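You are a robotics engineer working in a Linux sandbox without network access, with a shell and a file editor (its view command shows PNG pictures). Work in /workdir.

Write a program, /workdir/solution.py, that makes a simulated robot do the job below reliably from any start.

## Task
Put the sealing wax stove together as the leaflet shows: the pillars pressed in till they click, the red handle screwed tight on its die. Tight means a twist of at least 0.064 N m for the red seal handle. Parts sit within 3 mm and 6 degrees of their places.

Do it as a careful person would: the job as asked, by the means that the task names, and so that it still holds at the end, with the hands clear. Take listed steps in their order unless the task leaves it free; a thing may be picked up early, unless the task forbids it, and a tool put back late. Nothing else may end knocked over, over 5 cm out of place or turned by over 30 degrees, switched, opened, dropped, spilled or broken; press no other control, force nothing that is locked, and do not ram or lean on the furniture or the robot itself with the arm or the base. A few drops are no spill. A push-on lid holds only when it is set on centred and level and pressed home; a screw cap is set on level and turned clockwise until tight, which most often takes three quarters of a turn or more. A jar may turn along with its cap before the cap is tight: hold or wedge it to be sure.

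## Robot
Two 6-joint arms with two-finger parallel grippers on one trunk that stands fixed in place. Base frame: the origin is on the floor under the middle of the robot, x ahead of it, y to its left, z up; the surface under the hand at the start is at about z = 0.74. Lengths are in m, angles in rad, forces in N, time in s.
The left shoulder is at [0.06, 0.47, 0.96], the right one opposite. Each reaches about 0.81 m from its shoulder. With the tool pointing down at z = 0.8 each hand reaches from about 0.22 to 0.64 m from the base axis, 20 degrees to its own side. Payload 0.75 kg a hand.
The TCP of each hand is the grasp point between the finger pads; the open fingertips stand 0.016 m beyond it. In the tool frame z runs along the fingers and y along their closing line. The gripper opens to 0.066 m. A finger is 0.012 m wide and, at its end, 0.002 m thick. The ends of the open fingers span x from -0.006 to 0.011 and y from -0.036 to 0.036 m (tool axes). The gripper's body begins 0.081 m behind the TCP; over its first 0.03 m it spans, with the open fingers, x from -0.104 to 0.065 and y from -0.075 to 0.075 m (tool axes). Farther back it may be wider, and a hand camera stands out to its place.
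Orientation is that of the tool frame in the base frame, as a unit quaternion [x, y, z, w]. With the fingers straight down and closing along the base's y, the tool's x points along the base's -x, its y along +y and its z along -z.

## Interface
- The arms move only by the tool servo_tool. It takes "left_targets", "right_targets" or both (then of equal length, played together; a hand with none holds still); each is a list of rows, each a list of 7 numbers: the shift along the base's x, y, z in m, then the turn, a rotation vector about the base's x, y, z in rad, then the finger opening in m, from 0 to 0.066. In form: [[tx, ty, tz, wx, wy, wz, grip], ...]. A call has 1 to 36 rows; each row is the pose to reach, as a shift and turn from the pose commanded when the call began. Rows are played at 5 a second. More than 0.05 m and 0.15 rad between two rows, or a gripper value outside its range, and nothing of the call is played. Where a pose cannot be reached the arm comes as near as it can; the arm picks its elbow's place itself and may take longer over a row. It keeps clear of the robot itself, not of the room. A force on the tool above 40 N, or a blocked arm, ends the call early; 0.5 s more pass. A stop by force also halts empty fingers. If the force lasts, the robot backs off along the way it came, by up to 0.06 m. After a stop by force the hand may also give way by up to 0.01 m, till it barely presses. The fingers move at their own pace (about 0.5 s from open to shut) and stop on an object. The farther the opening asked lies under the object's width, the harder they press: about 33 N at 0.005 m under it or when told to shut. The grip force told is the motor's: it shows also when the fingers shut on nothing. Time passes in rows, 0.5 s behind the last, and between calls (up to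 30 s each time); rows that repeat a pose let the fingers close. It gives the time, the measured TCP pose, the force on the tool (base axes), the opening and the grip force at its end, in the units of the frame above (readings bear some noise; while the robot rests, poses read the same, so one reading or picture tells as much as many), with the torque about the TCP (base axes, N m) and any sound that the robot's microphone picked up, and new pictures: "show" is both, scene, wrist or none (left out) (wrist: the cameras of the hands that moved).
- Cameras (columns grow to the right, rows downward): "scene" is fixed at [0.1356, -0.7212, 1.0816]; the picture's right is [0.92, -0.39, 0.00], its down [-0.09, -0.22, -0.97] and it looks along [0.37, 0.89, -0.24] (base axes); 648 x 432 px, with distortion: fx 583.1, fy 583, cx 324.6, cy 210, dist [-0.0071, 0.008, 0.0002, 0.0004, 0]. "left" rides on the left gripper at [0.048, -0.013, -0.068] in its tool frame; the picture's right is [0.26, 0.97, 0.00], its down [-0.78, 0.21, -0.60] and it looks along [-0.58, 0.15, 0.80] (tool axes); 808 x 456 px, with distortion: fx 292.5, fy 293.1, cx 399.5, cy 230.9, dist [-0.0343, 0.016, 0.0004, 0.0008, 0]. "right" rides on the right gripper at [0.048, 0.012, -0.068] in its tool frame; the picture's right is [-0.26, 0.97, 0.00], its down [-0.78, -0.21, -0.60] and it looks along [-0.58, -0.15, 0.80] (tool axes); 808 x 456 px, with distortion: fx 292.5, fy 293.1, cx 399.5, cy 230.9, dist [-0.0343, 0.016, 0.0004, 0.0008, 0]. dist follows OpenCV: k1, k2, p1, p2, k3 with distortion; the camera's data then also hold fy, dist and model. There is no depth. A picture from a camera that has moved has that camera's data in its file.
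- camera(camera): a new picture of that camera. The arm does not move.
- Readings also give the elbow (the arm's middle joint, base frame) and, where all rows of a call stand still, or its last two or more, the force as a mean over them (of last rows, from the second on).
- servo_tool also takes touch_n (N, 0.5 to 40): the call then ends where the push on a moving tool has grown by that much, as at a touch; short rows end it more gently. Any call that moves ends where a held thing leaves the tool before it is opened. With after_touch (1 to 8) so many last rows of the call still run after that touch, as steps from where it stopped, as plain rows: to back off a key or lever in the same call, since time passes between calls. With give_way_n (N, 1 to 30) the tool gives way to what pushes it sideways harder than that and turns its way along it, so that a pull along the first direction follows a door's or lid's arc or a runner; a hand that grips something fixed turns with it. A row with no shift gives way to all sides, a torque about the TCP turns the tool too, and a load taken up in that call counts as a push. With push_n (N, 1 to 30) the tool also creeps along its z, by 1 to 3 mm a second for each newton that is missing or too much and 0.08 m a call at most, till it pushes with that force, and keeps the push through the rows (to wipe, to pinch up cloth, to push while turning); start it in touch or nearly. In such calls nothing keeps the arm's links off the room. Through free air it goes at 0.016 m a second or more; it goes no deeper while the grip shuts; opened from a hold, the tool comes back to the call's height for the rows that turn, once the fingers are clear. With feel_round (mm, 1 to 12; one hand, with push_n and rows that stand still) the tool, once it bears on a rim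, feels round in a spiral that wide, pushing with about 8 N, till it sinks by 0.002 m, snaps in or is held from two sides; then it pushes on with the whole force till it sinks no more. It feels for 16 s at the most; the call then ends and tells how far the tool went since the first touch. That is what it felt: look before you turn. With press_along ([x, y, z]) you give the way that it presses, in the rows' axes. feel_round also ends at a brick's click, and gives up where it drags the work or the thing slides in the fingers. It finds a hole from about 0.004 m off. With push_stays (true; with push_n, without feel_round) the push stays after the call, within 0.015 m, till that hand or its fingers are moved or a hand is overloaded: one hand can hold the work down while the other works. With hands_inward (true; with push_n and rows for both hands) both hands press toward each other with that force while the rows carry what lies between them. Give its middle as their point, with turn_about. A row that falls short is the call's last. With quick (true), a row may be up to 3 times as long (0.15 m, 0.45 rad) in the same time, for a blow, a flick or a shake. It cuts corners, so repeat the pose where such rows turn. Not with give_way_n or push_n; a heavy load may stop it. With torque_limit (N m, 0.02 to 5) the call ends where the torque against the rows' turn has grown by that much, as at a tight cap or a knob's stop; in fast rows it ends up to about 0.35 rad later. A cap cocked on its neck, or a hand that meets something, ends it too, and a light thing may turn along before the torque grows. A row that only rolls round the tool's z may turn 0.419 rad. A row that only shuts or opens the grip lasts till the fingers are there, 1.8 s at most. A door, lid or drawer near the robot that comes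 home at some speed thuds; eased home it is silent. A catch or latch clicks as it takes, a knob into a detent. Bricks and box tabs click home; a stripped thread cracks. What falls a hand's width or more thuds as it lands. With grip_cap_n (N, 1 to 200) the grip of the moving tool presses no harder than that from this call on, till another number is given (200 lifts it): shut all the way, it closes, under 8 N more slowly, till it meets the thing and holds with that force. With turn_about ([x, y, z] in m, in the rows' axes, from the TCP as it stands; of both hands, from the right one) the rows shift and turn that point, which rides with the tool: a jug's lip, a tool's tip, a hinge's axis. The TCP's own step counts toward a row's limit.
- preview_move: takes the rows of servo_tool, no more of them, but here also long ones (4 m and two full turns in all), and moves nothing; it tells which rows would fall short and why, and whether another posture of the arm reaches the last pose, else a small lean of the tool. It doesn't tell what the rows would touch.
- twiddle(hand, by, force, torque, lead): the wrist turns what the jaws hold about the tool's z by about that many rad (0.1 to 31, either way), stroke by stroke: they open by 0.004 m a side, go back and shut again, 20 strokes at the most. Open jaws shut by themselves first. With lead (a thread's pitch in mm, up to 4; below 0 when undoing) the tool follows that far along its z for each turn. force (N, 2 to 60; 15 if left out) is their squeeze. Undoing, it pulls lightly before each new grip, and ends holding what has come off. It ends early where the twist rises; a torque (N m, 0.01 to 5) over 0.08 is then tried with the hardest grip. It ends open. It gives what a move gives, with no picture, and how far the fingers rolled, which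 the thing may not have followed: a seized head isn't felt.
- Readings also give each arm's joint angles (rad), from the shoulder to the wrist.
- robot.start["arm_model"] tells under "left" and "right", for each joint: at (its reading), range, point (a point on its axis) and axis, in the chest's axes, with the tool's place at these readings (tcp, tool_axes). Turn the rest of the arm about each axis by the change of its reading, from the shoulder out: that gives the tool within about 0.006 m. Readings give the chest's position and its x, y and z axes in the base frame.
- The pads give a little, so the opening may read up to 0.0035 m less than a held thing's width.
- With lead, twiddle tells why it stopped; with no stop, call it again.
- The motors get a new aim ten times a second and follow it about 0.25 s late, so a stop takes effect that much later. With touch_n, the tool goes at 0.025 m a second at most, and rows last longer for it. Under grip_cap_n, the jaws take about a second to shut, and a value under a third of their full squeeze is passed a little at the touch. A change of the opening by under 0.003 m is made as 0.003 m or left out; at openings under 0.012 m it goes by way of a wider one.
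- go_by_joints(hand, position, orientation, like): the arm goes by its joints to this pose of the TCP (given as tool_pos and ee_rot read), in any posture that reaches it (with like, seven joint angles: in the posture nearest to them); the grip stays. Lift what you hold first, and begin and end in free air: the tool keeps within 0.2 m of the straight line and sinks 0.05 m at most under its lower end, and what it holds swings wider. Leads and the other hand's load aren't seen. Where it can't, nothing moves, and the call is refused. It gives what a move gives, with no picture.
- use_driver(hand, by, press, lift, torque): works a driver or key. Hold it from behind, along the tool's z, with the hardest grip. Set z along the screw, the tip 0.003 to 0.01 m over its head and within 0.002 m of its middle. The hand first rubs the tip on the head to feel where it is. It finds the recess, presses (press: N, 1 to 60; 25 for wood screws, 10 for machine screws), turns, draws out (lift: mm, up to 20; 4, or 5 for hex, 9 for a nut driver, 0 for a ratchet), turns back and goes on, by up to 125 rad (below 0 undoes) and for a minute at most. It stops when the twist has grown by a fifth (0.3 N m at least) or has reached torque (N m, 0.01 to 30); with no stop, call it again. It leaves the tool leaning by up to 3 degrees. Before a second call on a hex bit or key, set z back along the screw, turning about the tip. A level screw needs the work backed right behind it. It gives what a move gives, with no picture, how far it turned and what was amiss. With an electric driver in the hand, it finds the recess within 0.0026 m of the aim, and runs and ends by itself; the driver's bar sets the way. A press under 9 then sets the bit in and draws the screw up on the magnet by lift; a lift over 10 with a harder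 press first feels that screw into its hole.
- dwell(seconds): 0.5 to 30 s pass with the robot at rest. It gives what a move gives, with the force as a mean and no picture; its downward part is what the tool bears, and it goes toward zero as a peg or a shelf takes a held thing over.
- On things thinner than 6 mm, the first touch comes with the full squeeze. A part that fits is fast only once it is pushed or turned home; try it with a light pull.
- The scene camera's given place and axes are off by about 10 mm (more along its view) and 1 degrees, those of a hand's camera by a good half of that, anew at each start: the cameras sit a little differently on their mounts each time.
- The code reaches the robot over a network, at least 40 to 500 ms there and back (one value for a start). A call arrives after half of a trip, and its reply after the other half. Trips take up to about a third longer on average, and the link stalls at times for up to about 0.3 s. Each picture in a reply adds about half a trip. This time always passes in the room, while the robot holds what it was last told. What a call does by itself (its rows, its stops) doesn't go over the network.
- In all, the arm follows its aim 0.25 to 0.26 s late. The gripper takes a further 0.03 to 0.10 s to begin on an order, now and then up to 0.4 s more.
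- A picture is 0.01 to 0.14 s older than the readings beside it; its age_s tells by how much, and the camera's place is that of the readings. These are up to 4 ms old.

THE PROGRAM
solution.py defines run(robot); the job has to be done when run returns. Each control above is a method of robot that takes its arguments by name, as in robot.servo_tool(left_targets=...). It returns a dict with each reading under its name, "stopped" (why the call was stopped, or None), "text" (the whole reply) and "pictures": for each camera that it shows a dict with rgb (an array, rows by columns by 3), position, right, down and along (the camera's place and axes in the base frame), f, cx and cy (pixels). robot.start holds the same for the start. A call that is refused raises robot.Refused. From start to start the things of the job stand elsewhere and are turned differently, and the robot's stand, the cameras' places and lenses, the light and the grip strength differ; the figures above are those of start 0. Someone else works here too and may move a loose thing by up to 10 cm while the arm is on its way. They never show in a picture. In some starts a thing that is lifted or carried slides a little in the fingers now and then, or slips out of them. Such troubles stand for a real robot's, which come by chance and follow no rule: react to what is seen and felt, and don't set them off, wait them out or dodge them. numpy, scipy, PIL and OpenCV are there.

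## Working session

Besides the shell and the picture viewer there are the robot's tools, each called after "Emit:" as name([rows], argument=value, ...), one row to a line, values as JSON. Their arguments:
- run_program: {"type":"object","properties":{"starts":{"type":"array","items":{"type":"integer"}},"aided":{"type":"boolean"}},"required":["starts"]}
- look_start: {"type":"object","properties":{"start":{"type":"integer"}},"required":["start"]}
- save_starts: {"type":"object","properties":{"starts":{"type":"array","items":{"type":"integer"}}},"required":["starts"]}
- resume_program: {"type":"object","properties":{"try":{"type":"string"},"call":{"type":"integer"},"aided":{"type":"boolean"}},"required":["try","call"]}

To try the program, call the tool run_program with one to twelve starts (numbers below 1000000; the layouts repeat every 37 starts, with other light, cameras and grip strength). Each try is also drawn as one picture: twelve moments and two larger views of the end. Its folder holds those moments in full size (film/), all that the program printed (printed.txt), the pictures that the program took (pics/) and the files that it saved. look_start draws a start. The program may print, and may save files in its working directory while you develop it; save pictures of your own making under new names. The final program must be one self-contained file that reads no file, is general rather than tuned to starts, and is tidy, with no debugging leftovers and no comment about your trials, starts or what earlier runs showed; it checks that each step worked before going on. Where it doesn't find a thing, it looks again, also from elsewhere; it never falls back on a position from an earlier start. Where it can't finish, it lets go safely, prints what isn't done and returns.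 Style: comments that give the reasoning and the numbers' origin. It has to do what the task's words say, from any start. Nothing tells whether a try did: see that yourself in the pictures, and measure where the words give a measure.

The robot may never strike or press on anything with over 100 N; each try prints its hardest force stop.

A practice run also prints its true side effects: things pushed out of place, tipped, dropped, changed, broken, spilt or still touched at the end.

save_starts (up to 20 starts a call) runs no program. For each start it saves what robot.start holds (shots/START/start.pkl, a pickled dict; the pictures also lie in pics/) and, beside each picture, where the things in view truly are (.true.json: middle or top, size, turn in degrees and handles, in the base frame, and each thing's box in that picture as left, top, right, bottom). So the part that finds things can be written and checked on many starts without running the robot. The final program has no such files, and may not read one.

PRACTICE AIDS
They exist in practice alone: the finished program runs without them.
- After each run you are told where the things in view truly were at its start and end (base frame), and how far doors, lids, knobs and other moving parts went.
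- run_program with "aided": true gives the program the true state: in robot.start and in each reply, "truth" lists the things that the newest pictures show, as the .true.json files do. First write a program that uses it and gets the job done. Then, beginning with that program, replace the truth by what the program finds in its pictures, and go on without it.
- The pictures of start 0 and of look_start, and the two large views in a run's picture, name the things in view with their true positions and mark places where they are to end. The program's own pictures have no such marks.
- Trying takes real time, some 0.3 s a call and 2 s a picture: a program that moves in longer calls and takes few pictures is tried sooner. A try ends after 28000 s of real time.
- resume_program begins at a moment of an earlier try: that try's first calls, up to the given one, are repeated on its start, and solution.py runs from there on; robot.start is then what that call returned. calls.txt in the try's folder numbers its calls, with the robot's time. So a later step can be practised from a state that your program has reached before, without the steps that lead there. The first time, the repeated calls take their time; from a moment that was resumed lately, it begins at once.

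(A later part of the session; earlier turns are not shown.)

```bash
cd /workdir/dev && cat m_work.py
```

```text
from m_scene import *
# ------------------------------------------------- taking and setting parts

TABLE_MIDDLE = np.array([0.52, 0.06, 0.747])  # the middle of what both arms reach, at the felt's height


class Trouble(Exception):
    """A step didn't go as it should; the text says what was seen or felt."""


class Worker:
    """The two hands at work in the scene."""

    def __init__(self, robot):
        self.robot = robot
        self.hands = [Hand(robot, "left"), Hand(robot, "right")]
        self.scene, self.busy, self.view = None, None, None

    # ---- looking

    def look(self, hand):
        """A new picture, by which the hand, the base and a held part are placed anew."""
        scene, part = self.scene, hand.held
        if part:
            part.T = hand.T @ hand.hold
        view = hand.picture()
        hand.locate(view, scene.fixed, scene.things())
        if part:
            self.look_in_hand(hand, view)
        view.shows_base, self.view = scene.follow_base(view), view
        return view

    def look_at(self, p, distance, aside=0.0):
        """Look at a point with whichever free hand gets there more easily, from about this far."""
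        options = [(hand, T, cost + 10 * more + 0.3 * (hand is not self.busy))
                   for hand, more in product(self.hands, (0, 0.05, 0.1, 0.15)) if not hand.held
                   for T, cost in zip(*hand.viewpoints(p, distance + more, aside))]
        bodies = self.scene.obstacles()
        best, _ = cheapest(np.array([cost for _, _, cost in options]),
                           lambda k: 0 if clearance(options[k][1], OPEN, bodies) > 0.02 else np.inf)
        if best is None:
            return None
        hand, T, _ = options[best[0]]
        self.travel(hand, T, OPEN)
        return self.look(hand)

    def find_board(self):
        """Each hand looks down on its own half of the table; together they place the board."""
        guess, sightings, views = pose(TABLE_MIDDLE), [], []
        for hand in self.hands[::-1]:
            side = np.sign(hand.chain.shoulder[1])
            for x, y, distance in ((-0.1, 0.2, 0.34), (-0.04, 0.14, 0.38), (-0.14, 0.14, 0.38), (-0.04, 0.26, 0.38)):
                poses, costs = hand.viewpoints(TABLE_MIDDLE + (x, side * y, 0), distance)
                hand.swing([hand.joints_for(poses[costs.argmin()], np.zeros(6))], grip=OPEN)
                if hand.calibrate():
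                    view = hand.picture()
                    camera = camera_over_board(view, guess)
                    if camera is not None:
                        sightings.append((hand, camera))
                        views.append(view)
                        break
            else:
                raise Trouble("the %s hand's camera doesn't find the project board" % hand.name)
        self.scene = scene = Scene(place_board(sightings, guess))
        for (hand, camera), view in zip(sightings, views):
            hand.error.allow_turn(scene.work[:3, 3], 1 * DEG)
            hand.locate(view, scene.fixed, scene.things(), scene.work @ camera)
            scene.follow_base(view)
        scene.find_leaflet(views)
        return views

    def search(self, views, near=None):
        """Find all lost parts: in these views, then by looking where they most likely are."""
        scene, views = self.scene, list(views)
        x, y = (np.arange(a - SEARCH_MARGIN, b + SEARCH_MARGIN, 25) for a, b in FELT)
        cells = apply(scene.work, np.stack(np.meshgrid(x, y, [0]), -1).reshape(-1, 3) * MM)
        gaps = np.linalg.norm(cells[:, None] - cells, axis=2)
        away = scene.off_felt(cells).clip(0) * MM if near is None else np.linalg.norm(cells - near, axis=1)
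        chance, hints, tried = np.exp(-away / 0.05), [], []
        for look in range(18):
            for view in filter(None, views):
                hints += scene.scan(view)
                # A cell counts as searched where it shows with its neighbours, so that a part there shows whole.
                shown = view.shows(view.project(cells)) & (np.linalg.norm(cells - view.eye, axis=1) < 0.5)
                for body in scene.things():
                    shown &= ~body.blocks(view.eye, cells + 0.02 * EZ)
                chance[shown] *= 0.4
                chance[~((gaps < 0.04) @ ~shown)] *= 0.1
            if all(part.known for part in scene.parts):
                return
            done = tried + [part.middle for part in scene.parts if part.known and not part.seated]
            hints = [(quality, part, p) for quality, part, p in hints
                     if not part.known and all(norm(p - q) > 0.03 for q in done)]
            if hints and look % 3 < 2:
                tried.append(max(hints, key=lambda hint: hint[0])[2])
                views = [self.look_at(tried[-1], 0.18)]
            else:
                spot = ((gaps < 0.07) @ chance).argmax()
                views = [self.look_at(cells[spot], 0.26, (0, 0.5, 0, -0.5)[look % 4])]
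                chance[gaps[spot] < 0.07] *= 0.5
        raise Trouble("the %s is not to be found" % next(part.name for part in scene.parts if not part.known))

    def look_in_hand(self, hand, view):
        """Parts slide along the pads and swivel about the closing line, but hardly otherwise."""
        part, turn, pinch = hand.held, np.kron(np.eye(2), hand.T[:3, :3]), apply(hand.T, PINCH)
        fits = []
        for tries, slide, swivel in ((0, 2, 4), (1500, 5, 12), (5000, 8, 30)):
            part.T = hand.T @ hand.hold
            cov = turn @ spread((slide, 0.7, slide), (1.5, swivel, 2 + slide / 2)) @ turn.T
            fit = refit(part, [view], self.scene.things(part), cov, tries, pivot=pinch)
            fits.append((fit.share - 0.05 * len(fits), part.T, fit))
            if fit.share > 0.65:
                break
        share, T, view.held_fit = max(fits, key=lambda f: f[0])
        if share > 0.4:
            hand.hold = inv(hand.T) @ T
        part.T = hand.T @ hand.hold

    def sight(self, hand, part):
        """Look at a part that isn't held.  If it isn't about where it was thought, it counts as lost."""
        view, before, fits = self.look(hand), part.T, []
        for tries, cov in ((0, spread(3, 5)), (1500, spread((8, 8, 3), (10, 10, 15)))):
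            part.T = before
            fit = refit(part, [view], self.scene.things(part), cov, tries)
            fits.append((fit.share * (fit.count > 30) - 0.05 * len(fits), part.T, fit))
            if fits[-1][0] > 0.65:
                break
        share, T, view.part_fit = max(fits, key=lambda f: f[0])
        part.known = share > 0.4
        part.T = T if part.known else before
        return part.known

    def find_base(self, hand):
        """The base isn't where it was: look for it from higher and higher up."""
        for _ in range(3):
            T = shifted(hand.T, 0.06 * EZ)
            self.move(hand, shifted(T, -0.03 * unit(T[:3, 3] - hand.chain.shoulder)))
            if self.scene.follow_base(self.look(hand), far=True):
                return
        raise Trouble("the base is not to be found")

    # ---- going about

    def park_pose(self, hand):
        side = np.sign(hand.chain.shoulder[1])
        return pose(hand.chain.shoulder + (0.2, -0.12 * side, 0.03), leaning(-0.55 * side, 0.1))

    def way_is_free(self, hand, stops):
        """Whether hand and load keep 25 mm from all things, or less only near the two ends."""
        X = hand_skin(hand.opening)[::3]
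        if hand.held:
            X = np.vstack([X, apply(hand.hold, hand.held.kind.points[::3])])
        bodies = self.scene.obstacles(hand.held)
        path = np.vstack([np.linspace(a, b, 2 + int(np.abs(b - a).max() / 0.05)) for a, b in zip(stops, stops[1:])])
        clouds = [apply(nudged(hand.chain.forward(q), hand.error.at(q)), X) for q in path]
        ends = [(cloud, room(cloud, bodies).min()) for cloud in (clouds[0], clouds[-1])]
        for cloud in clouds:
            need = min(0.7 * gap - 1 * MM + 0.2 * norm(cloud[0] - end[0]) for end, gap in ends)
            if room(cloud, bodies).min() < min(need, 0.025):
                return False
        return True

    def travel(self, hand, T, grip=None):
        """Take a hand to a pose; the other first gets out of the way."""
        if hand is not self.busy:
            other = self.hands[hand is self.hands[0]]
            self.swing(other, self.park_pose(other))
            self.busy = hand
        self.swing(hand, T, grip)

    def swing(self, hand, T, grip=None):
        """Swing to a pose, rising at the shoulder no more than it takes to pass over things."""
        goal, up = hand.joints_for(T, np.zeros(6)), -np.eye(6)[1]
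        park = hand.joints_for(self.park_pose(hand), np.zeros(6))
        rises = [(0, 0), (0.07, 0), (0, 0.07), (0.07, 0.07), (0.15, 0), (0, 0.15), (0.15, 0.15), (0.25, 0.25)]
        for detour, (first, last) in product(([], [park]), rises):
            stops = [hand.q + first * up] * (first > 0) + detour + [goal + last * up] * (last > 0) + [goal]
            if self.way_is_free(hand, [hand.q] + stops):
                break
        hand.swing(stops, grip=grip)
        self.check(hand)

    def check(self, hand):
        """Raise Trouble if the held part is gone or the last move was cut short."""
        part = hand.held
        if part and hand.opening < 0.5 * hand.held_width:
            part.T, part.known, hand.held = hand.T @ hand.hold, False, None
            raise Trouble("the %s slipped out of the fingers" % part.name)
        if hand.reply["stopped"]:
            raise Trouble("the %s arm was stopped: %s" % (hand.name, hand.reply["stopped"]))

    def move(self, hand, *waypoints, **options):
        hand.move(*waypoints, **options)
        self.check(hand)

    # ---- taking

    def transfer(self, part, start, goal):
        bodies = self.scene.obstacles(part)
        plans = [Transfer(hand, part.kind, start, goal, bodies, self.scene.floor) for hand in self.hands]
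        return min(plans, key=lambda plan: plan.cost)

    def quick_costs(self, part, T):
        """By hand and grasp, how awkward it is to hold the part at T."""
        return np.array([grasp_costs(hand, part.kind, T, self.scene.floor)[1].min(0) for hand in self.hands])

    def places_aside(self, part):
        """Poses in which the part could lie on free felt, with quick costs of holding it there and of going on."""
        poses = [T @ pose(R=turn_z(a)) @ part.kind.rests[0] for T in self.scene.free_spots(part)
                 for a in np.arange(12) * 30 * DEG]
        bodies = self.scene.things(part)
        poses = np.array([T for T in poses if room(apply(T, part.kind.points), bodies).min() > 0.015])
        there = np.array([self.quick_costs(part, T) for T in poses]) + part.kind.dislike
        return poses, there, (there + self.quick_costs(part, self.seat_goal(part))).min((1, 2))

    def plan(self, part):
        """Take the part straight to its seat if an arm can; else first lay it down anew."""
        seat = self.seat_goal(part)
        direct = self.transfer(part, part.T, seat)
        if direct.cost < 4:
            return direct, True
        poses, there, onward = self.places_aside(part)
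        least = (there + self.quick_costs(part, part.T)).min((1, 2)) + onward
        best, cost = cheapest(least, lambda k: self.transfer(part, part.T, poses[k]).cost
                              + self.transfer(part, poses[k], seat).cost - least[k], 12)
        if cost + 1 < direct.cost:
            return self.transfer(part, part.T, poses[best]), False
        if direct.cost == np.inf:
            raise Trouble("no hand gets at the %s" % part.name)
        return direct, True

    def pick(self, part, plan):
        """Close in on a part, looking at each stage; False if the plan doesn't hold for what is then seen."""
        hand, grasp, part.T = plan.hand, plan.grasp, part.T @ plan.turn
        self.travel(hand, backed(part.T @ grasp, 0.07), plan.gape)
        # By stage: how far the part may turn out to lie off, and how near the hand must be to close.
        for stage, (slack, near) in enumerate(np.array([(15, 0), (8, 0), (8, 1.5), (8, 2), (8, 4)]) * MM):
            before = part.T @ grasp
            if not self.sight(hand, part):
                part.not_at.append(part.middle)
                break
            T = part.T @ grasp
            if (norm(change(before, T) * (1, 1, 1, .04, .04, .04)) > slack
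                    or pose_costs(hand, T[None], self.scene.floor)[0] > plan.cost + 1.5
                    or clearance(T, plan.gape, self.scene.obstacles(part)) < BRUSH - 1 * MM):
                break
            # The pads are 10 mm wide, and closing evens out an error along their own line.
            if norm((inv(T) @ hand.T)[:3, 3] * (1, 0.5, 1)) < near:
                self.close_on(hand, part, plan)
                return True
            self.move(hand, backed(T, 0.022 * (stage == 0)), step=0.012 if stage else 0.025, free=stage < 2)
        if stage:
            self.move(hand, backed(hand.T, 0.04), step=0.02)
        return False

    def close_on(self, hand, part, plan):
        hand.squeeze(0, part.kind.force)
        part.handled, part.seated = True, False
        # The pads give, so the opening reads up to 3.5 mm under the width.
        if not -4.5 * MM < hand.opening - plan.width < 3 * MM:
            found = hand.opening
            self.let_go(hand, plan.gape)
            raise Trouble("the fingers shut to %.1f mm on the %s" % (found / MM, part.name))
        # Closing centres the part between the pads and squares it to them.
        hold, pinch = inv(hand.T) @ part.T, apply(plan.grasp, PINCH)
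        square = rotvec(turn_onto(hold[:3, :3] @ plan.grasp[:3, 1], EY))
        hand.hold = nudged(hold, np.r_[-apply(hold, pinch)[1] * EY, square], apply(hold, pinch))
        hand.held, hand.held_width, part.not_at = part, plan.width, []

    def fetch(self, part):
        """Get the part into a hand in a way that lets it be seated, laying it down anew where needed."""
        for _ in range(8):
            if not part.known:
                self.search([self.view], part.middle)
            plan, direct = self.plan(part)
            if self.pick(part, plan):
                self.lift(plan.hand)
                self.look(plan.hand)
                if direct:
                    return plan.hand
                self.lay_aside(plan.hand)
        raise Trouble("the %s can't be got hold of" % part.name)

    def lift(self, hand):
        T = hand.T
        self.move(hand, shifted(T, 0.012 * EZ), shifted(T, 0.04 * EZ), step=0.014, settle=False)

    def let_go(self, hand, opening, back=0.04):
        if hand.held:
            hand.held.T, hand.held = hand.T @ hand.hold, None
        hand.squeeze(opening)
        if back:
            hand.move(backed(hand.T, back), step=0.02, settle=False)

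    # ---- setting

    def choose_turn(self, hand, goal):
        """Which of its like turns suits the part at this goal, as it now sits in the hand."""
        poses, bodies = goal @ hand.held.kind.turns @ inv(hand.hold), self.scene.obstacles(hand.held)
        best, _ = cheapest(pose_costs(hand, poses, self.scene.floor),
                           lambda k: crowding(poses[k], hand.held_width + 0.008, bodies), 12)
        if best is None:
            raise Trouble("the %s can't be set as it sits in the fingers" % hand.held.name)
        return hand.held.kind.turns[best]

    def seat_goal(self, part):
        return self.scene.base.T @ shifted(part.seat, part.kind.drop * EZ)

    def lay_aside(self, hand):
        """Lay the held part on the felt, if possible so that it can be taken from there to its seat."""
        part, kind, floor = hand.held, hand.held.kind, self.scene.floor
        poses, _, onward = self.places_aside(part)
        tools, bodies = poses[:, None] @ kind.turns @ inv(hand.hold), self.scene.obstacles(part)

        def extra(k, turn):
            cost = crowding(tools[k, turn], hand.held_width + 0.012, bodies)
            return cost if cost == np.inf else cost + self.transfer(part, poses[k], self.seat_goal(part)).cost - onward[k]

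        best, _ = cheapest(pose_costs(hand, tools, floor) + onward[:, None], extra, 40)
        self.set_down(hand, self.low_over_felt(hand) if best is None else tools[best])
        self.sight(hand, part)

    def low_over_felt(self, hand):
        """A tool pose with the held part, however it sits in the fingers, just above a free spot."""
        X = np.vstack([apply(hand.hold, hand.held.kind.points), hand_skin(hand.opening)])
        tools = np.array([pose(spot[:3, 3] - (X @ R[2]).min() * EZ + 1 * MM * EZ, R)
                          for spot in self.scene.free_spots(hand.held)
                          for R in leaning(hand.heading(spot[:3, 3]), np.arange(0, 50, 10) * DEG)])
        return tools[pose_costs(hand, tools, self.scene.floor).argmin()]

    def set_down(self, hand, T):
        goal = T @ hand.hold
        self.travel(hand, shifted(T, 0.02 * EZ))
        self.look(hand)
        self.move(hand, goal @ inv(hand.hold), step=0.005, free=False)
        self.let_go(hand, hand.held_width + 0.012)

    def lower_in(self, hand, part):
        """Bring the held part over its seat and feel it in.

        The arm lands a millimetre or so off, about the play of these fits.  A
        part that lands on the rim tells by how much, and the next try aims off by that.
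        In case the pictures mislead, the later tries spiral out to 3 mm.
        """
        kind, scene, aim, lag = part.kind, self.scene, np.zeros(3), np.zeros(3)

        def over(height):
            return scene.base.T @ shifted(seat, aim + (kind.entry + height * MM) * EZ) @ inv(hand.hold)

        for _ in range(3):
            seat = part.seat @ self.choose_turn(hand, self.seat_goal(part))
            self.travel(hand, over(25))
            if not self.look(hand).shows_base:
                self.find_base(hand)
            elif norm(change(hand.T, over(25)) * (1, 1, 1, .05, .05, .05)) < 0.012:
                break
        self.move(hand, over(5), step=0.01)
        self.look(hand)
        for k in range(-1, 11):
            if clearance(over(-4.5), hand.opening, scene.obstacles(part)) < BRUSH:
                raise Trouble("the %s has slid too far in the fingers" % part.name)
            self.move(hand, over(3), over(-4.5), step=0.003, free=False)
            self.look(hand)
            off, turn = scene.miss(part)
            if off[2] < kind.entry - 2 * MM and norm(off[:2]) < 3.5 * MM and turn < 6 * DEG:
                if off[2] > kind.drop + 1.5 * MM:
                    self.move(hand, over((kind.drop - kind.entry) / MM), step=0.003, free=False)
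                return
            # Steps of the golden angle cover a disc evenly.
            lag += 0.7 * (off - aim - lag) * (1, 1, 0)
            aim = np.clip(np.sqrt(max(k, 0)) * MM * turn_z(2.4 * k) @ EX - lag, -5 * MM, 5 * MM)
        raise Trouble("the %s didn't go into its place" % part.name)
```

```bash
cd /workdir/dev && cat m_plan.py m_scene.py
```

```text
from m_find import *
# -------------------------------------------------------- ways to hold a part

PINCH = np.array([2.6, 0, 12]) * MM  # where the pads bear: 4 mm behind the fingertips
BRUSH = -2.5 * MM  # the least clearance that is put up with


def pinches(place, width, leans, bearings=(0,), sides=(0,), depths=(0,), spare=9, dislike=0.0):
    """Tool poses in a part's frame, with the width, the opening to go round it, and how little each is liked.

    The fingers pinch at a place (mm), close across a bearing, and lean from the
    part's axis, the camera on the low side at a positive lean.  `sides` tilts
    the closing line, for a lying round grip; `depths` sends the fingers deeper.
    """
    poses, costs = [], []
    for bearing, lean, side, depth in product(bearings, leans, sides, depths):
        R = turn_about(0, side * DEG) @ leaning(bearing * DEG, lean * DEG)
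        poses.append(pose(np.multiply(place, MM) - R @ (PINCH - depth * MM * EZ), R))
        costs.append(dislike + abs(depth - depths[0]) / 3)
    ones = np.ones(len(poses))
    return np.array(poses), ones * width * MM, ones * min((width + 2 * spare) * MM, OPEN), np.array(costs)


class Kind:
    """What goes for all parts of one kind; lengths are given in mm.

    entry: how far above its seat it meets its fit; drop: how far above it is let go;
    turns, length: how often it looks the same about its axis, and end for end;
    rests: how it may lie on a flat top, as its origin's height and its tilt, the usual way first;
    key, colour: the point by which it is spotted, and the colour there;
    askew: from how many degrees off its seat it is set anew.
    """

    def __init__(self, name, entry, drop, turns, grasps, rests, key, colour, force=200, length=None, askew=8):
        self.name, self.force, self.solids, self.askew = name, force, shape_of(name), askew * DEG
        self.entry, self.drop, self.key, self.colour = entry * MM, drop * MM, np.multiply(key, MM), colour
        self.turns = pose(R=turn_z(np.arange(turns) * 2 * np.pi / turns))
        if length:
            self.turns = np.vstack([self.turns, pose(length * MM * EZ, turn_y(np.pi)) @ self.turns])
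        self.grasps, self.widths, self.gapes, self.dislike = (np.concatenate(a) for a in zip(*grasps))
        self.points = Body(name, self.solids).outline()
        self.rests = []
        for height, tilt in rests:
            T = pose(height * MM * EZ, turn_y(tilt * DEG))
            X = apply(T, self.points)
            self.rests.append(shifted(T, (X.min(0) + X.max(0)) * (-0.5, -0.5, 0)))


def kinds():
    """Each kind has its usual pinches, and less liked ones that need less room, for awkward places."""
    steep, any_lean, coarse = range(-40, 60, 5), range(-70, 125, 5), range(-70, 125, 10)
    tea_light = [pinches((0, 0, 13), 38, any_lean), pinches((0, 0, 15), 38, coarse, depths=(-1,), spare=5, dislike=2)]
    pillar = [pinches((0, 0, 27), 11.8, any_lean, depths=(0, -2)), pinches((0, 0, 40), 11.8, coarse, depths=(-2,), spare=4, dislike=2)]
    hob = [pinches((0, 0, 2.5), 56, steep, depths=(0, -2)), pinches((0, 0, 5), 56, steep, depths=(-2,), dislike=2)]
    spoon = [pinches((x, 0, 16.1), 11.9, steep, (0, 180), range(-35, 36, 5), (0, -2), dislike=dislike)
             for x, dislike in ((52, 0), (90, 1.5))]
    die = [pinches((0, 0, 13), 23.6, any_lean), pinches((0, 0, 14), 23.6, any_lean, depths=(-1,), spare=5, dislike=1.5),
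           pinches((0, 0, 24.5), 7.9, range(10, 50, 5), range(0, 90, 15), dislike=3)]
    # At a lean of -30 the camera looks along the handle, and the bulb hides the foot that has to meet the stud.
    end_on, across = range(-40, -15, 5), [*range(-120, -55, 10), *range(60, 125, 10)]
    handle = [pinches((0, 0, 52), 27, [lean for lean in any_lean if lean not in end_on], depths=(2, 0)),
              pinches((0, 0, 52), 27, end_on, depths=(2, 0), dislike=2.5),
              pinches((0, 0, 52), 27, across, (0, 2.5, 5, 7.5, 10, 12.5), depths=(-1, -3.5), spare=4, dislike=1.5)]
    table = [
        # The cup is thin aluminium: 10 N holds its 15 g and leaves no dent.
        Kind("tea light", 10, 5.5, 24, tea_light, [(0, 0), (19, 90)], (0, 0, 20), "odd", force=10, askew=10),
        Kind("pillar", 8, 2, 24, pillar, [(5.9, 90), (2, 65), (1.5, 35), (0, 0)], (0, 0, 30), "odd", length=60,
             askew=10),
        Kind("hob", 8, 1, 4, hob, [(0, 0)], (20, 0, 5), "odd", length=5),
        Kind("spoon", 10, 2.5, 1, spoon, [(0.9, 6.5)], (0, 0, 11), "red", askew=4.5),
        Kind("die", 10, 5.5, 4, die, [(0, 0), (11.8, 90)], (0, 0, 12), "odd", askew=10),
        Kind("handle", 9, 6, 24, handle, [(8.3, 83.8)], (0, 0, 50), "red")]
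    return {kind.name: kind for kind in table}


class Part(Body):
    """A part of the kit.  `seat` is its place in the base's frame."""

    def __init__(self, kind, seat, T=None):
        super().__init__(kind.name, kind.solids, T)
        self.kind, self.seat = kind, seat
        self.known, self.handled, self.seated = T is not None, False, False
        self.not_at = []  # where it was thought to be, but a close look didn't find it


def room(X, bodies):
    """How far each point is from the nearest of these bodies, up to 5 cm."""
    gap = np.full(len(X), 0.05)
    for body in bodies:
        local = apply(inv(body.T), X)
        for s in body.bulk:
            near = ((local - s.centre) ** 2).sum(1) < (s.span + 0.05) ** 2
            if near.any():
                gap[near] = np.minimum(gap[near], s.distance(local[near]))
    return gap


def clearance(T, opening, bodies):
    """The hand's room to spare beyond its errors: 1 mm at the tips, 8 mm at its body."""
    X = hand_skin(opening)
    return (room(apply(T, X), bodies) - np.interp(X[:, 2], (-70 * MM, 16 * MM), (8 * MM, 1 * MM))).min()


def crowding(T, opening, bodies):
    """A cost for a tight approach along the fingers to this pose; infinite if it collides.

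    Where nothing else will do, a fingertip may brush something: the soft arm gives way.
    """
    spare = clearance(T, opening, bodies)
    if spare > BRUSH:
        spare = min(spare, clearance(backed(T, 0.02), opening, bodies), clearance(backed(T, 0.05), opening, bodies))
    return 2 * max(0.0, 1 - spare / (4 * MM)) ** 2 + 3 * (spare < 0) if spare > BRUSH else np.inf


def pose_costs(hand, T, floor):
    """Quick costs of many tool poses; infinite if the hand's body is on the floor or the deck.

    Besides the arm's strain, a level closing line counts, and a lean of about
    15 degrees with the camera on the low side, where it sees a part's foot.
    """
    x, z = (T[..., k, :3] @ HAND_CORNERS.T + T[..., k, 3:] for k in (0, 2))
    on_deck = (x < (DECK[0][1] + 8) * MM) & (z < (DECK[2][1] + 8) * MM)
    fine = (z.min(-1) > floor + 8 * MM) & ~on_deck.any(-1) & (np.abs(T[..., 2, 1]) < 0.65)
    T, costs = T[fine], np.full(fine.shape, np.inf)
    lean, side = np.arctan2(-T[:, 2, 0], -T[:, 2, 2]) / DEG, np.arcsin(T[:, 2, 1]) / DEG
    costs[fine] = hand.strain(T) + ((lean - 15) / 50) ** 2 + (np.clip(lean - 50, 0, None) / 15) ** 2 + (side / 20) ** 2
    return costs


def cheapest(costs, extra, tries=150):
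    """The index for which costs + extra(index) is least; extra is slow and never negative."""
    best, least = None, np.inf
    for k in np.argsort(costs, axis=None)[:tries]:
        index = np.unravel_index(k, costs.shape)
        if costs[index] + 0.2 >= least:
            break
        total = costs[index] + extra(*index)
        if total < least:
            best, least = index, total
    return best, least


def grasp_costs(hand, kind, T, floor):
    """The tool poses that hold a part at T, by its turn and by grasp, and their quick costs."""
    tools = T @ kind.turns[:, None] @ kind.grasps
    return tools, pose_costs(hand, tools, floor)


class Transfer:
    """The best way for one hand to take a part from one pose to another.

    The part, taken as turned by `turn` (which leaves it the same), is held by `grasp`.
    """

    def __init__(self, hand, kind, start, goal, bodies, floor):
        self.hand, self.goal = hand, goal
        (picks, pick_costs), (places, place_costs) = (grasp_costs(hand, kind, T, floor) for T in (start, goal))
        least = pick_costs.min(0) + place_costs.min(0)

        def pick(g):
            return cheapest(pick_costs[:, g], lambda k: crowding(picks[k, g], kind.gapes[g], bodies), 8)

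        def place(g):
            return cheapest(place_costs[:, g], lambda k: crowding(places[k, g], kind.widths[g] + 0.010, bodies), 8)

        def extra(g):
            cost = pick(g)[1]
            return cost + place(g)[1] - least[g] if cost < np.inf else cost

        best, self.cost = cheapest(least + kind.dislike, extra)
        if best is not None:
            self.grasp, self.width, self.gape = kind.grasps[best], kind.widths[best], kind.gapes[best]
            self.turn = kind.turns[pick(*best)[0]]
from m_plan import *
# ------------------------------------------------------- where everything is

SEARCH_MARGIN = 200  # mm round the felt: parts lie up to 100 mm off it, and may be moved as far again


def refit(body, views, blockers, cov, tries=0, reaches=(10, 5, 3, 2), pivot=None):
    """Fit a body to these views, with cov for how far off it may be; `tries` random starts widen the search."""
    def sample(view):
        return visible_edges(view, [body], blockers, 3)

    pivot = body.middle if pivot is None else pivot
    starts = [body.T] + (likely_poses(views, sample, body, cov, pivot, 2.5, tries) if tries else [])
    return best_fit(views, sample, body, starts, cov, reaches, pivot)


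def stands_out(view, part):
    """The share of the part's outline that is filled with odd colours, less that of a ring 3 to 7 mm round it."""
    uv = view.project(apply(part.T, part.kind.points))
    lo, hi = (np.clip(a, 0, (view.width - 1, view.height - 1)).astype(int) // 2 for a in (uv.min(0) - 20, uv.max(0) + 20))
    at = np.stack(np.meshgrid(np.arange(lo[0], hi[0] + 1), np.arange(lo[1], hi[1] + 1)), -1).reshape(-1, 2)
    at = at[view.shows(2 * at)]
    X, odd = view.eye + view.rays(2 * at), view.odd[at[:, 1], at[:, 0]]
    inside, near, far = (part.blocks(view.eye, X, grow * MM) for grow in (0, 3, 7))
    return odd[inside].sum() / max(inside.sum(), 1) - odd[far & ~near].sum() / max((far & ~near).sum(), 1)


class Scene:
    """The board, the base and the parts, all in the robot's base frame."""

    def __init__(self, work):
        self.work, self.floor = work, work[2, 3] - 2 * MM
        self.fixed = fixtures()
        for body in self.fixed:
            body.T = work
        self.rack = next(body for body in self.fixed if body.name == "rack")
        self.ground = Body("ground", [Box((-900, 900), (-900, 900), (-99, TABLE)), Box(*FELT, (-99, 0))], work)
        self.deck = Body("deck", [Box(*DECK)])
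        self.base = Body("base", base_shape(), work)
        self.leaflet = None
        kind = kinds()

        def at(x, y, z, turn=0.0):
            return pose(np.multiply((x, y, z), MM), turn_z(turn))

        sx, sy = STOVE
        self.tea_light = Part(kind["tea light"], at(sx, sy, 8))
        self.pillars = [Part(kind["pillar"], at(sx + x, sy + y, BASE_TOP - 8), work @ at(*slot, 3))
                        for (x, y), slot in zip(CORNERS, RACK_SLOTS)]
        self.hob = Part(kind["hob"], at(sx, sy, 62), work @ at(*HOB_RAILS, 12))
        self.spoon = Part(kind["spoon"], at(sx, sy, 56.6, -np.pi / 2))
        self.die = Part(kind["die"], at(*POCKET, 8))
        self.handle = Part(kind["handle"], at(*POCKET, 8 + 17.6))
        self.parts = [self.tea_light, *self.pillars, self.hob, self.spoon, self.die, self.handle]

    def things(self, but=None):
        """All that stands on the ground, as far as its place is known."""
        bodies = self.fixed[1:] + [self.base, self.leaflet] + [p for p in self.parts if p.known]
        return [b for b in bodies if b is not None and b is not but]

    def obstacles(self, but=None):
        return [self.ground, self.deck] + self.things(but)

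    def free_spots(self, part):
        """Level poses on the felt, 5 cm from its rim and 8 cm apart, as far from other things as may be."""
        (x0, x1), (y0, y1) = FELT
        X = np.array([(x, y, 0) for x in range(x0 + 50, x1 - 49, 15) for y in range(y0 + 50, y1 - 49, 15)]) * MM
        gaps, spots = room(apply(self.work, X), self.things(part)), []
        for k in np.argsort(-gaps, kind="stable"):
            if gaps[k] > 0.03 and all(norm(X[k] - spot) > 0.08 for spot in spots):
                spots.append(X[k])
        return [self.work @ pose(spot) for spot in spots]

    def level(self, T):
        """The pose on the felt with the place and heading of T."""
        T = inv(self.work) @ T
        return self.work @ pose((*T[:2, 3], 0), turn_z(np.arctan2(T[1, 0], T[0, 0])))

    def off_felt(self, X):
        """How far (mm) these points lie outside the felt's outline; below 0 inside."""
        x, y, _ = np.moveaxis(apply(inv(self.work), X) / MM, -1, 0)
        return np.max([FELT[0][0] - x, x - FELT[0][1], FELT[1][0] - y, y - FELT[1][1]], axis=0)

    def tops(self):
        """The rack, the base's slab and the hob on its pillars: wide enough for a part to come to lie on."""
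        return [Body(body.name, body.bulk[:1], body.T) for body in [self.rack, self.base] + [self.hob] * self.hob.seated]

    def patches(self, view):
        """Patches of pixels, by colour, that belong neither to the ground nor to a thing whose place is known."""
        uv = np.stack(np.meshgrid(np.arange(0, view.width, 2), np.arange(0, view.height, 2)), -1)
        green, blue, bright = (picture[::2, ::2] for picture in tints(view))
        X = view.on_level(uv, self.floor)
        off = self.off_felt(X)
        odd = seen = view.shows(uv) & (bright > 40) & (off < SEARCH_MARGIN)
        # Each ground with where it surely shows and where it may.
        grounds = [(off < -10, off < 10), ((off > 10) & (off < 100), off > -10)]
        grounds += [[top.blocks(view.eye, X.reshape(-1, 3), grow * MM).reshape(off.shape) for grow in (-3, 2)]
                    for top in self.tops()]
        for k, (surely, maybe) in enumerate(grounds):
            for in_front, _ in grounds[max(k + 1, 2):]:
                surely = surely & ~in_front
            if (seen & surely).any():
                # Shadows shift the tints by up to 0.1 and 0.2; an overexposed red tells nothing.
                dg, db = (tint - np.median(tint[seen & surely]) for tint in (green, blue))
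                clipped = np.clip(dg, 0, None) * (bright > 245)
                odd = odd & ~(maybe & (np.hypot((dg - clipped) / 0.13, (db - clipped) / 0.22) < 1))
        on_hob = grounds[-1][0] & self.hob.seated
        for body in self.things():
            rest = Body(body.name, body.bulk[body.name in [top.name for top in self.tops()]:], body.T)
            odd[odd] &= ~rest.blocks(view.eye, X[odd], 2 * MM) | on_hob[odd]
        view.odd, view.field, found = odd, edge_field(view, 2), {}
        for colour, mask in (("odd", odd), ("red", odd & (green < -0.5))):
            count, label = cv2.connectedComponents(cv2.morphologyEx(mask.astype(np.uint8), cv2.MORPH_OPEN, np.ones((3, 3))))
            # Parts cover from 3 to 35 square cm.
            patches = [uv[label == k] for k in range(1, count)]
            found[colour] = [p for p in patches if 1e-4 < 4 * view.pixel_area(X[p[:, 1] // 2, p[:, 0] // 2]).sum() < 6e-3]
        return found

    def settle(self, part, eye):
        """One picture hardly tells how far off a part is: slide it along the sight line till it rests."""
        sight = part.middle - eye
        for _ in range(3):
            gap = room(apply(part.T, part.kind.points), [self.ground] + self.things(part)).min()
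            part.T = shifted(part.T, sight * np.clip(gap, -0.01, 0.01) / abs(sight[2]))

    def match(self, view, part, patch):
        """Lay the part on a patch of pixels every way it can rest; gives the best pose and its quality, 0 to 2."""
        kind, fits = part.kind, []
        under = view.on_level(patch.mean(0, keepdims=True), self.floor)
        level = max([self.work[2, 3] + TABLE * MM * (self.off_felt(under)[0] > 0)]
                    + [apply(top.T, top.bulk[0].hi)[2] for top in self.tops() if top.blocks(view.eye, under)[0]])
        for rest in kind.rests:
            arm = np.linalg.norm((apply(rest, kind.points) - apply(rest, kind.key))[:, :2], axis=1).max()
            keys, tries = view.on_level(patch[::1 + len(patch) // 150], level + apply(rest, kind.key)[2]), []
            # Headings are tried so close that no end of it moves by over 7 mm between them.
            for R in turn_z(np.linspace(0, 2 * np.pi, int(2 * np.pi * arm / (7 * MM)), endpoint=False)) @ rest[:3, :3]:
                part.T = pose(keys.mean(0) - R @ kind.key, R)
                X, T = part.edges(view.eye, 3 * MM)
                shown = ~part.blocks(view.eye, X)
                scores = field_scores(view, view.field, X[shown] + (keys - keys.mean(0))[:, None], T[shown]) / shown.sum()
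                tries.append((scores.max(), pose(keys[scores.argmax()] - R @ kind.key, R)))
            unlikely = 0.3 * (rest is not kind.rests[0] and not part.handled)
            for _, part.T in sorted(tries, key=lambda t: -t[0])[:3]:
                for _ in range(2):
                    fit = refit(part, [view], self.things(part), spread((4, 4, 2), (10, 10, 8)), reaches=(5, 3, 2))
                    self.settle(part, view.eye)
                doubts = sum(norm(part.middle - p) < 0.02 for p in part.not_at)
                fits.append((fit.share + stands_out(view, part) - unlikely - 0.25 * doubts, part.T))
        return max(fits, key=lambda f: f[0])

    def scan(self, view):
        """Seek the lost parts in a view, the surest match first; returns where a closer look may find one.

        Seen whole, a part scores 1.2 to 1.9; other things stay under 1.35 from afar and 1.1 from near.
        """
        lost = [part for part in self.parts if not part.known]
        view.matches = []
        if not lost:
            return []
        patches, before = self.patches(view), [part.T for part in lost]
        matches = [(*self.match(view, part, patch), part, patch) for part in lost for patch in patches[part.kind.colour]]
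        hints = []
        for quality, T, part, patch in sorted(matches, key=lambda m: -m[0]):
            sights = view.eye + view.rays(patch)
            if part.known or any(p.known and p.blocks(view.eye, sights, 2 * MM).mean() > 0.5 for p in lost):
                continue
            part.T = T
            whole = view.shows(view.project(apply(T, part.kind.points))).mean() > 0.85
            part.known = whole and quality > np.interp(norm(part.middle - view.eye), (0.22, 0.3, 0.42, 0.5), (1.15, 1.4, 1.4, 2))
            view.matches.append((part.name, quality, whole, part.known, part.middle))
            if quality > 0.8:
                hints.append((quality, part, part.middle))
        for part, T in zip(lost, before):
            part.T = part.T if part.known else T
        return hints

    def find_leaflet(self, views):
        """It stands behind the board, and its paper is bluer than the table but not green like the felt."""
        length, half, slope = LEAFLET
        sheet, seen = rot(-slope * EY), []
        for view in views:
            rays, tint = sampled(view, np.dstack(tints(view)), 8)
            green, blue, _ = tint.T
            paper = (green < 0.06) & (blue > np.median(blue[green < 0.06]) + 0.15)
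            seen.append((view.eye, rays, np.where(paper, 1, -0.5)))
        guess, sigma = apply(self.work, np.multiply((170, 40, TABLE), MM)), np.array([0.04, 0.1, 8 * DEG])

        def score(d):
            R, total = turn_z(d[:, 2]) @ sheet, -((d / sigma) ** 2).sum(1)
            for eye, rays, worth in seen:
                e, r = (eye - guess - d * (1, 1, 0))[:, None] @ R, rays @ R
                x, y = (e[..., k] - e[..., 2] * r[..., k] / np.minimum(r[..., 2], -1e-3) for k in (0, 1))
                total += ((x > 0) & (x < length * MM) & (np.abs(y) < half * MM)) @ worth
            return total

        d = evolve(score, sigma, count=400)
        leaflet = Body("leaflet", leaflet_shape(), pose(guess + d * (1, 1, 0), turn_z(d[2])))
        fit = refit(leaflet, views, self.things(), spread((5, 8, 0.1), (0.01, 0.01, 1.5)))
        leaflet.debug = fit, score(d[None])[0]
        self.leaflet = leaflet

    def follow_base(self, view, far=False):
        """Refit the base, which may have been nudged or, if `far`, moved; tells whether it showed."""
        base, before = self.base, self.base.T
        stages = [(0, 3, 1), (1500, 10, 4)] + [(20000, 50, 15)] * far
        for tries, shift, turn in stages:
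            base.T = self.level(before)
            fit = refit(base, [view], self.things(base), spread((shift, shift, 1.5), (0.4, 0.4, turn)), tries)
            view.base_fit = fit
            if fit.count >= 60 and fit.share > 0.55:
                for part in self.parts:
                    if part.seated:
                        part.T = base.T @ inv(before) @ part.T
                return True
            if fit.count < 60 and not far:
                break
        base.T = before
        return False

    def miss(self, part):
        """The part's offset from its seat, in the base's frame, and how far it is tilted or turned from it."""
        T = inv(self.base.T) @ part.T
        seat = self.seat_like(part)
        round_part = len(part.kind.turns) > 8
        foot = inv(seat) @ part.seat[:, 3]
        turn = angle(T[:3, 2], seat[:3, 2]) if round_part else norm(rotvec(T @ inv(seat)))
        return (T @ foot - part.seat[:, 3])[:3], turn

    def seat_like(self, part):
        """The part's seat in the base's frame, in the one of its like turns that is nearest to how it now lies."""
        seats = part.seat @ part.kind.turns
        return seats[(seats[:, :3, :3] * (inv(self.base.T) @ part.T)[:3, :3]).sum((1, 2)).argmax()]
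```

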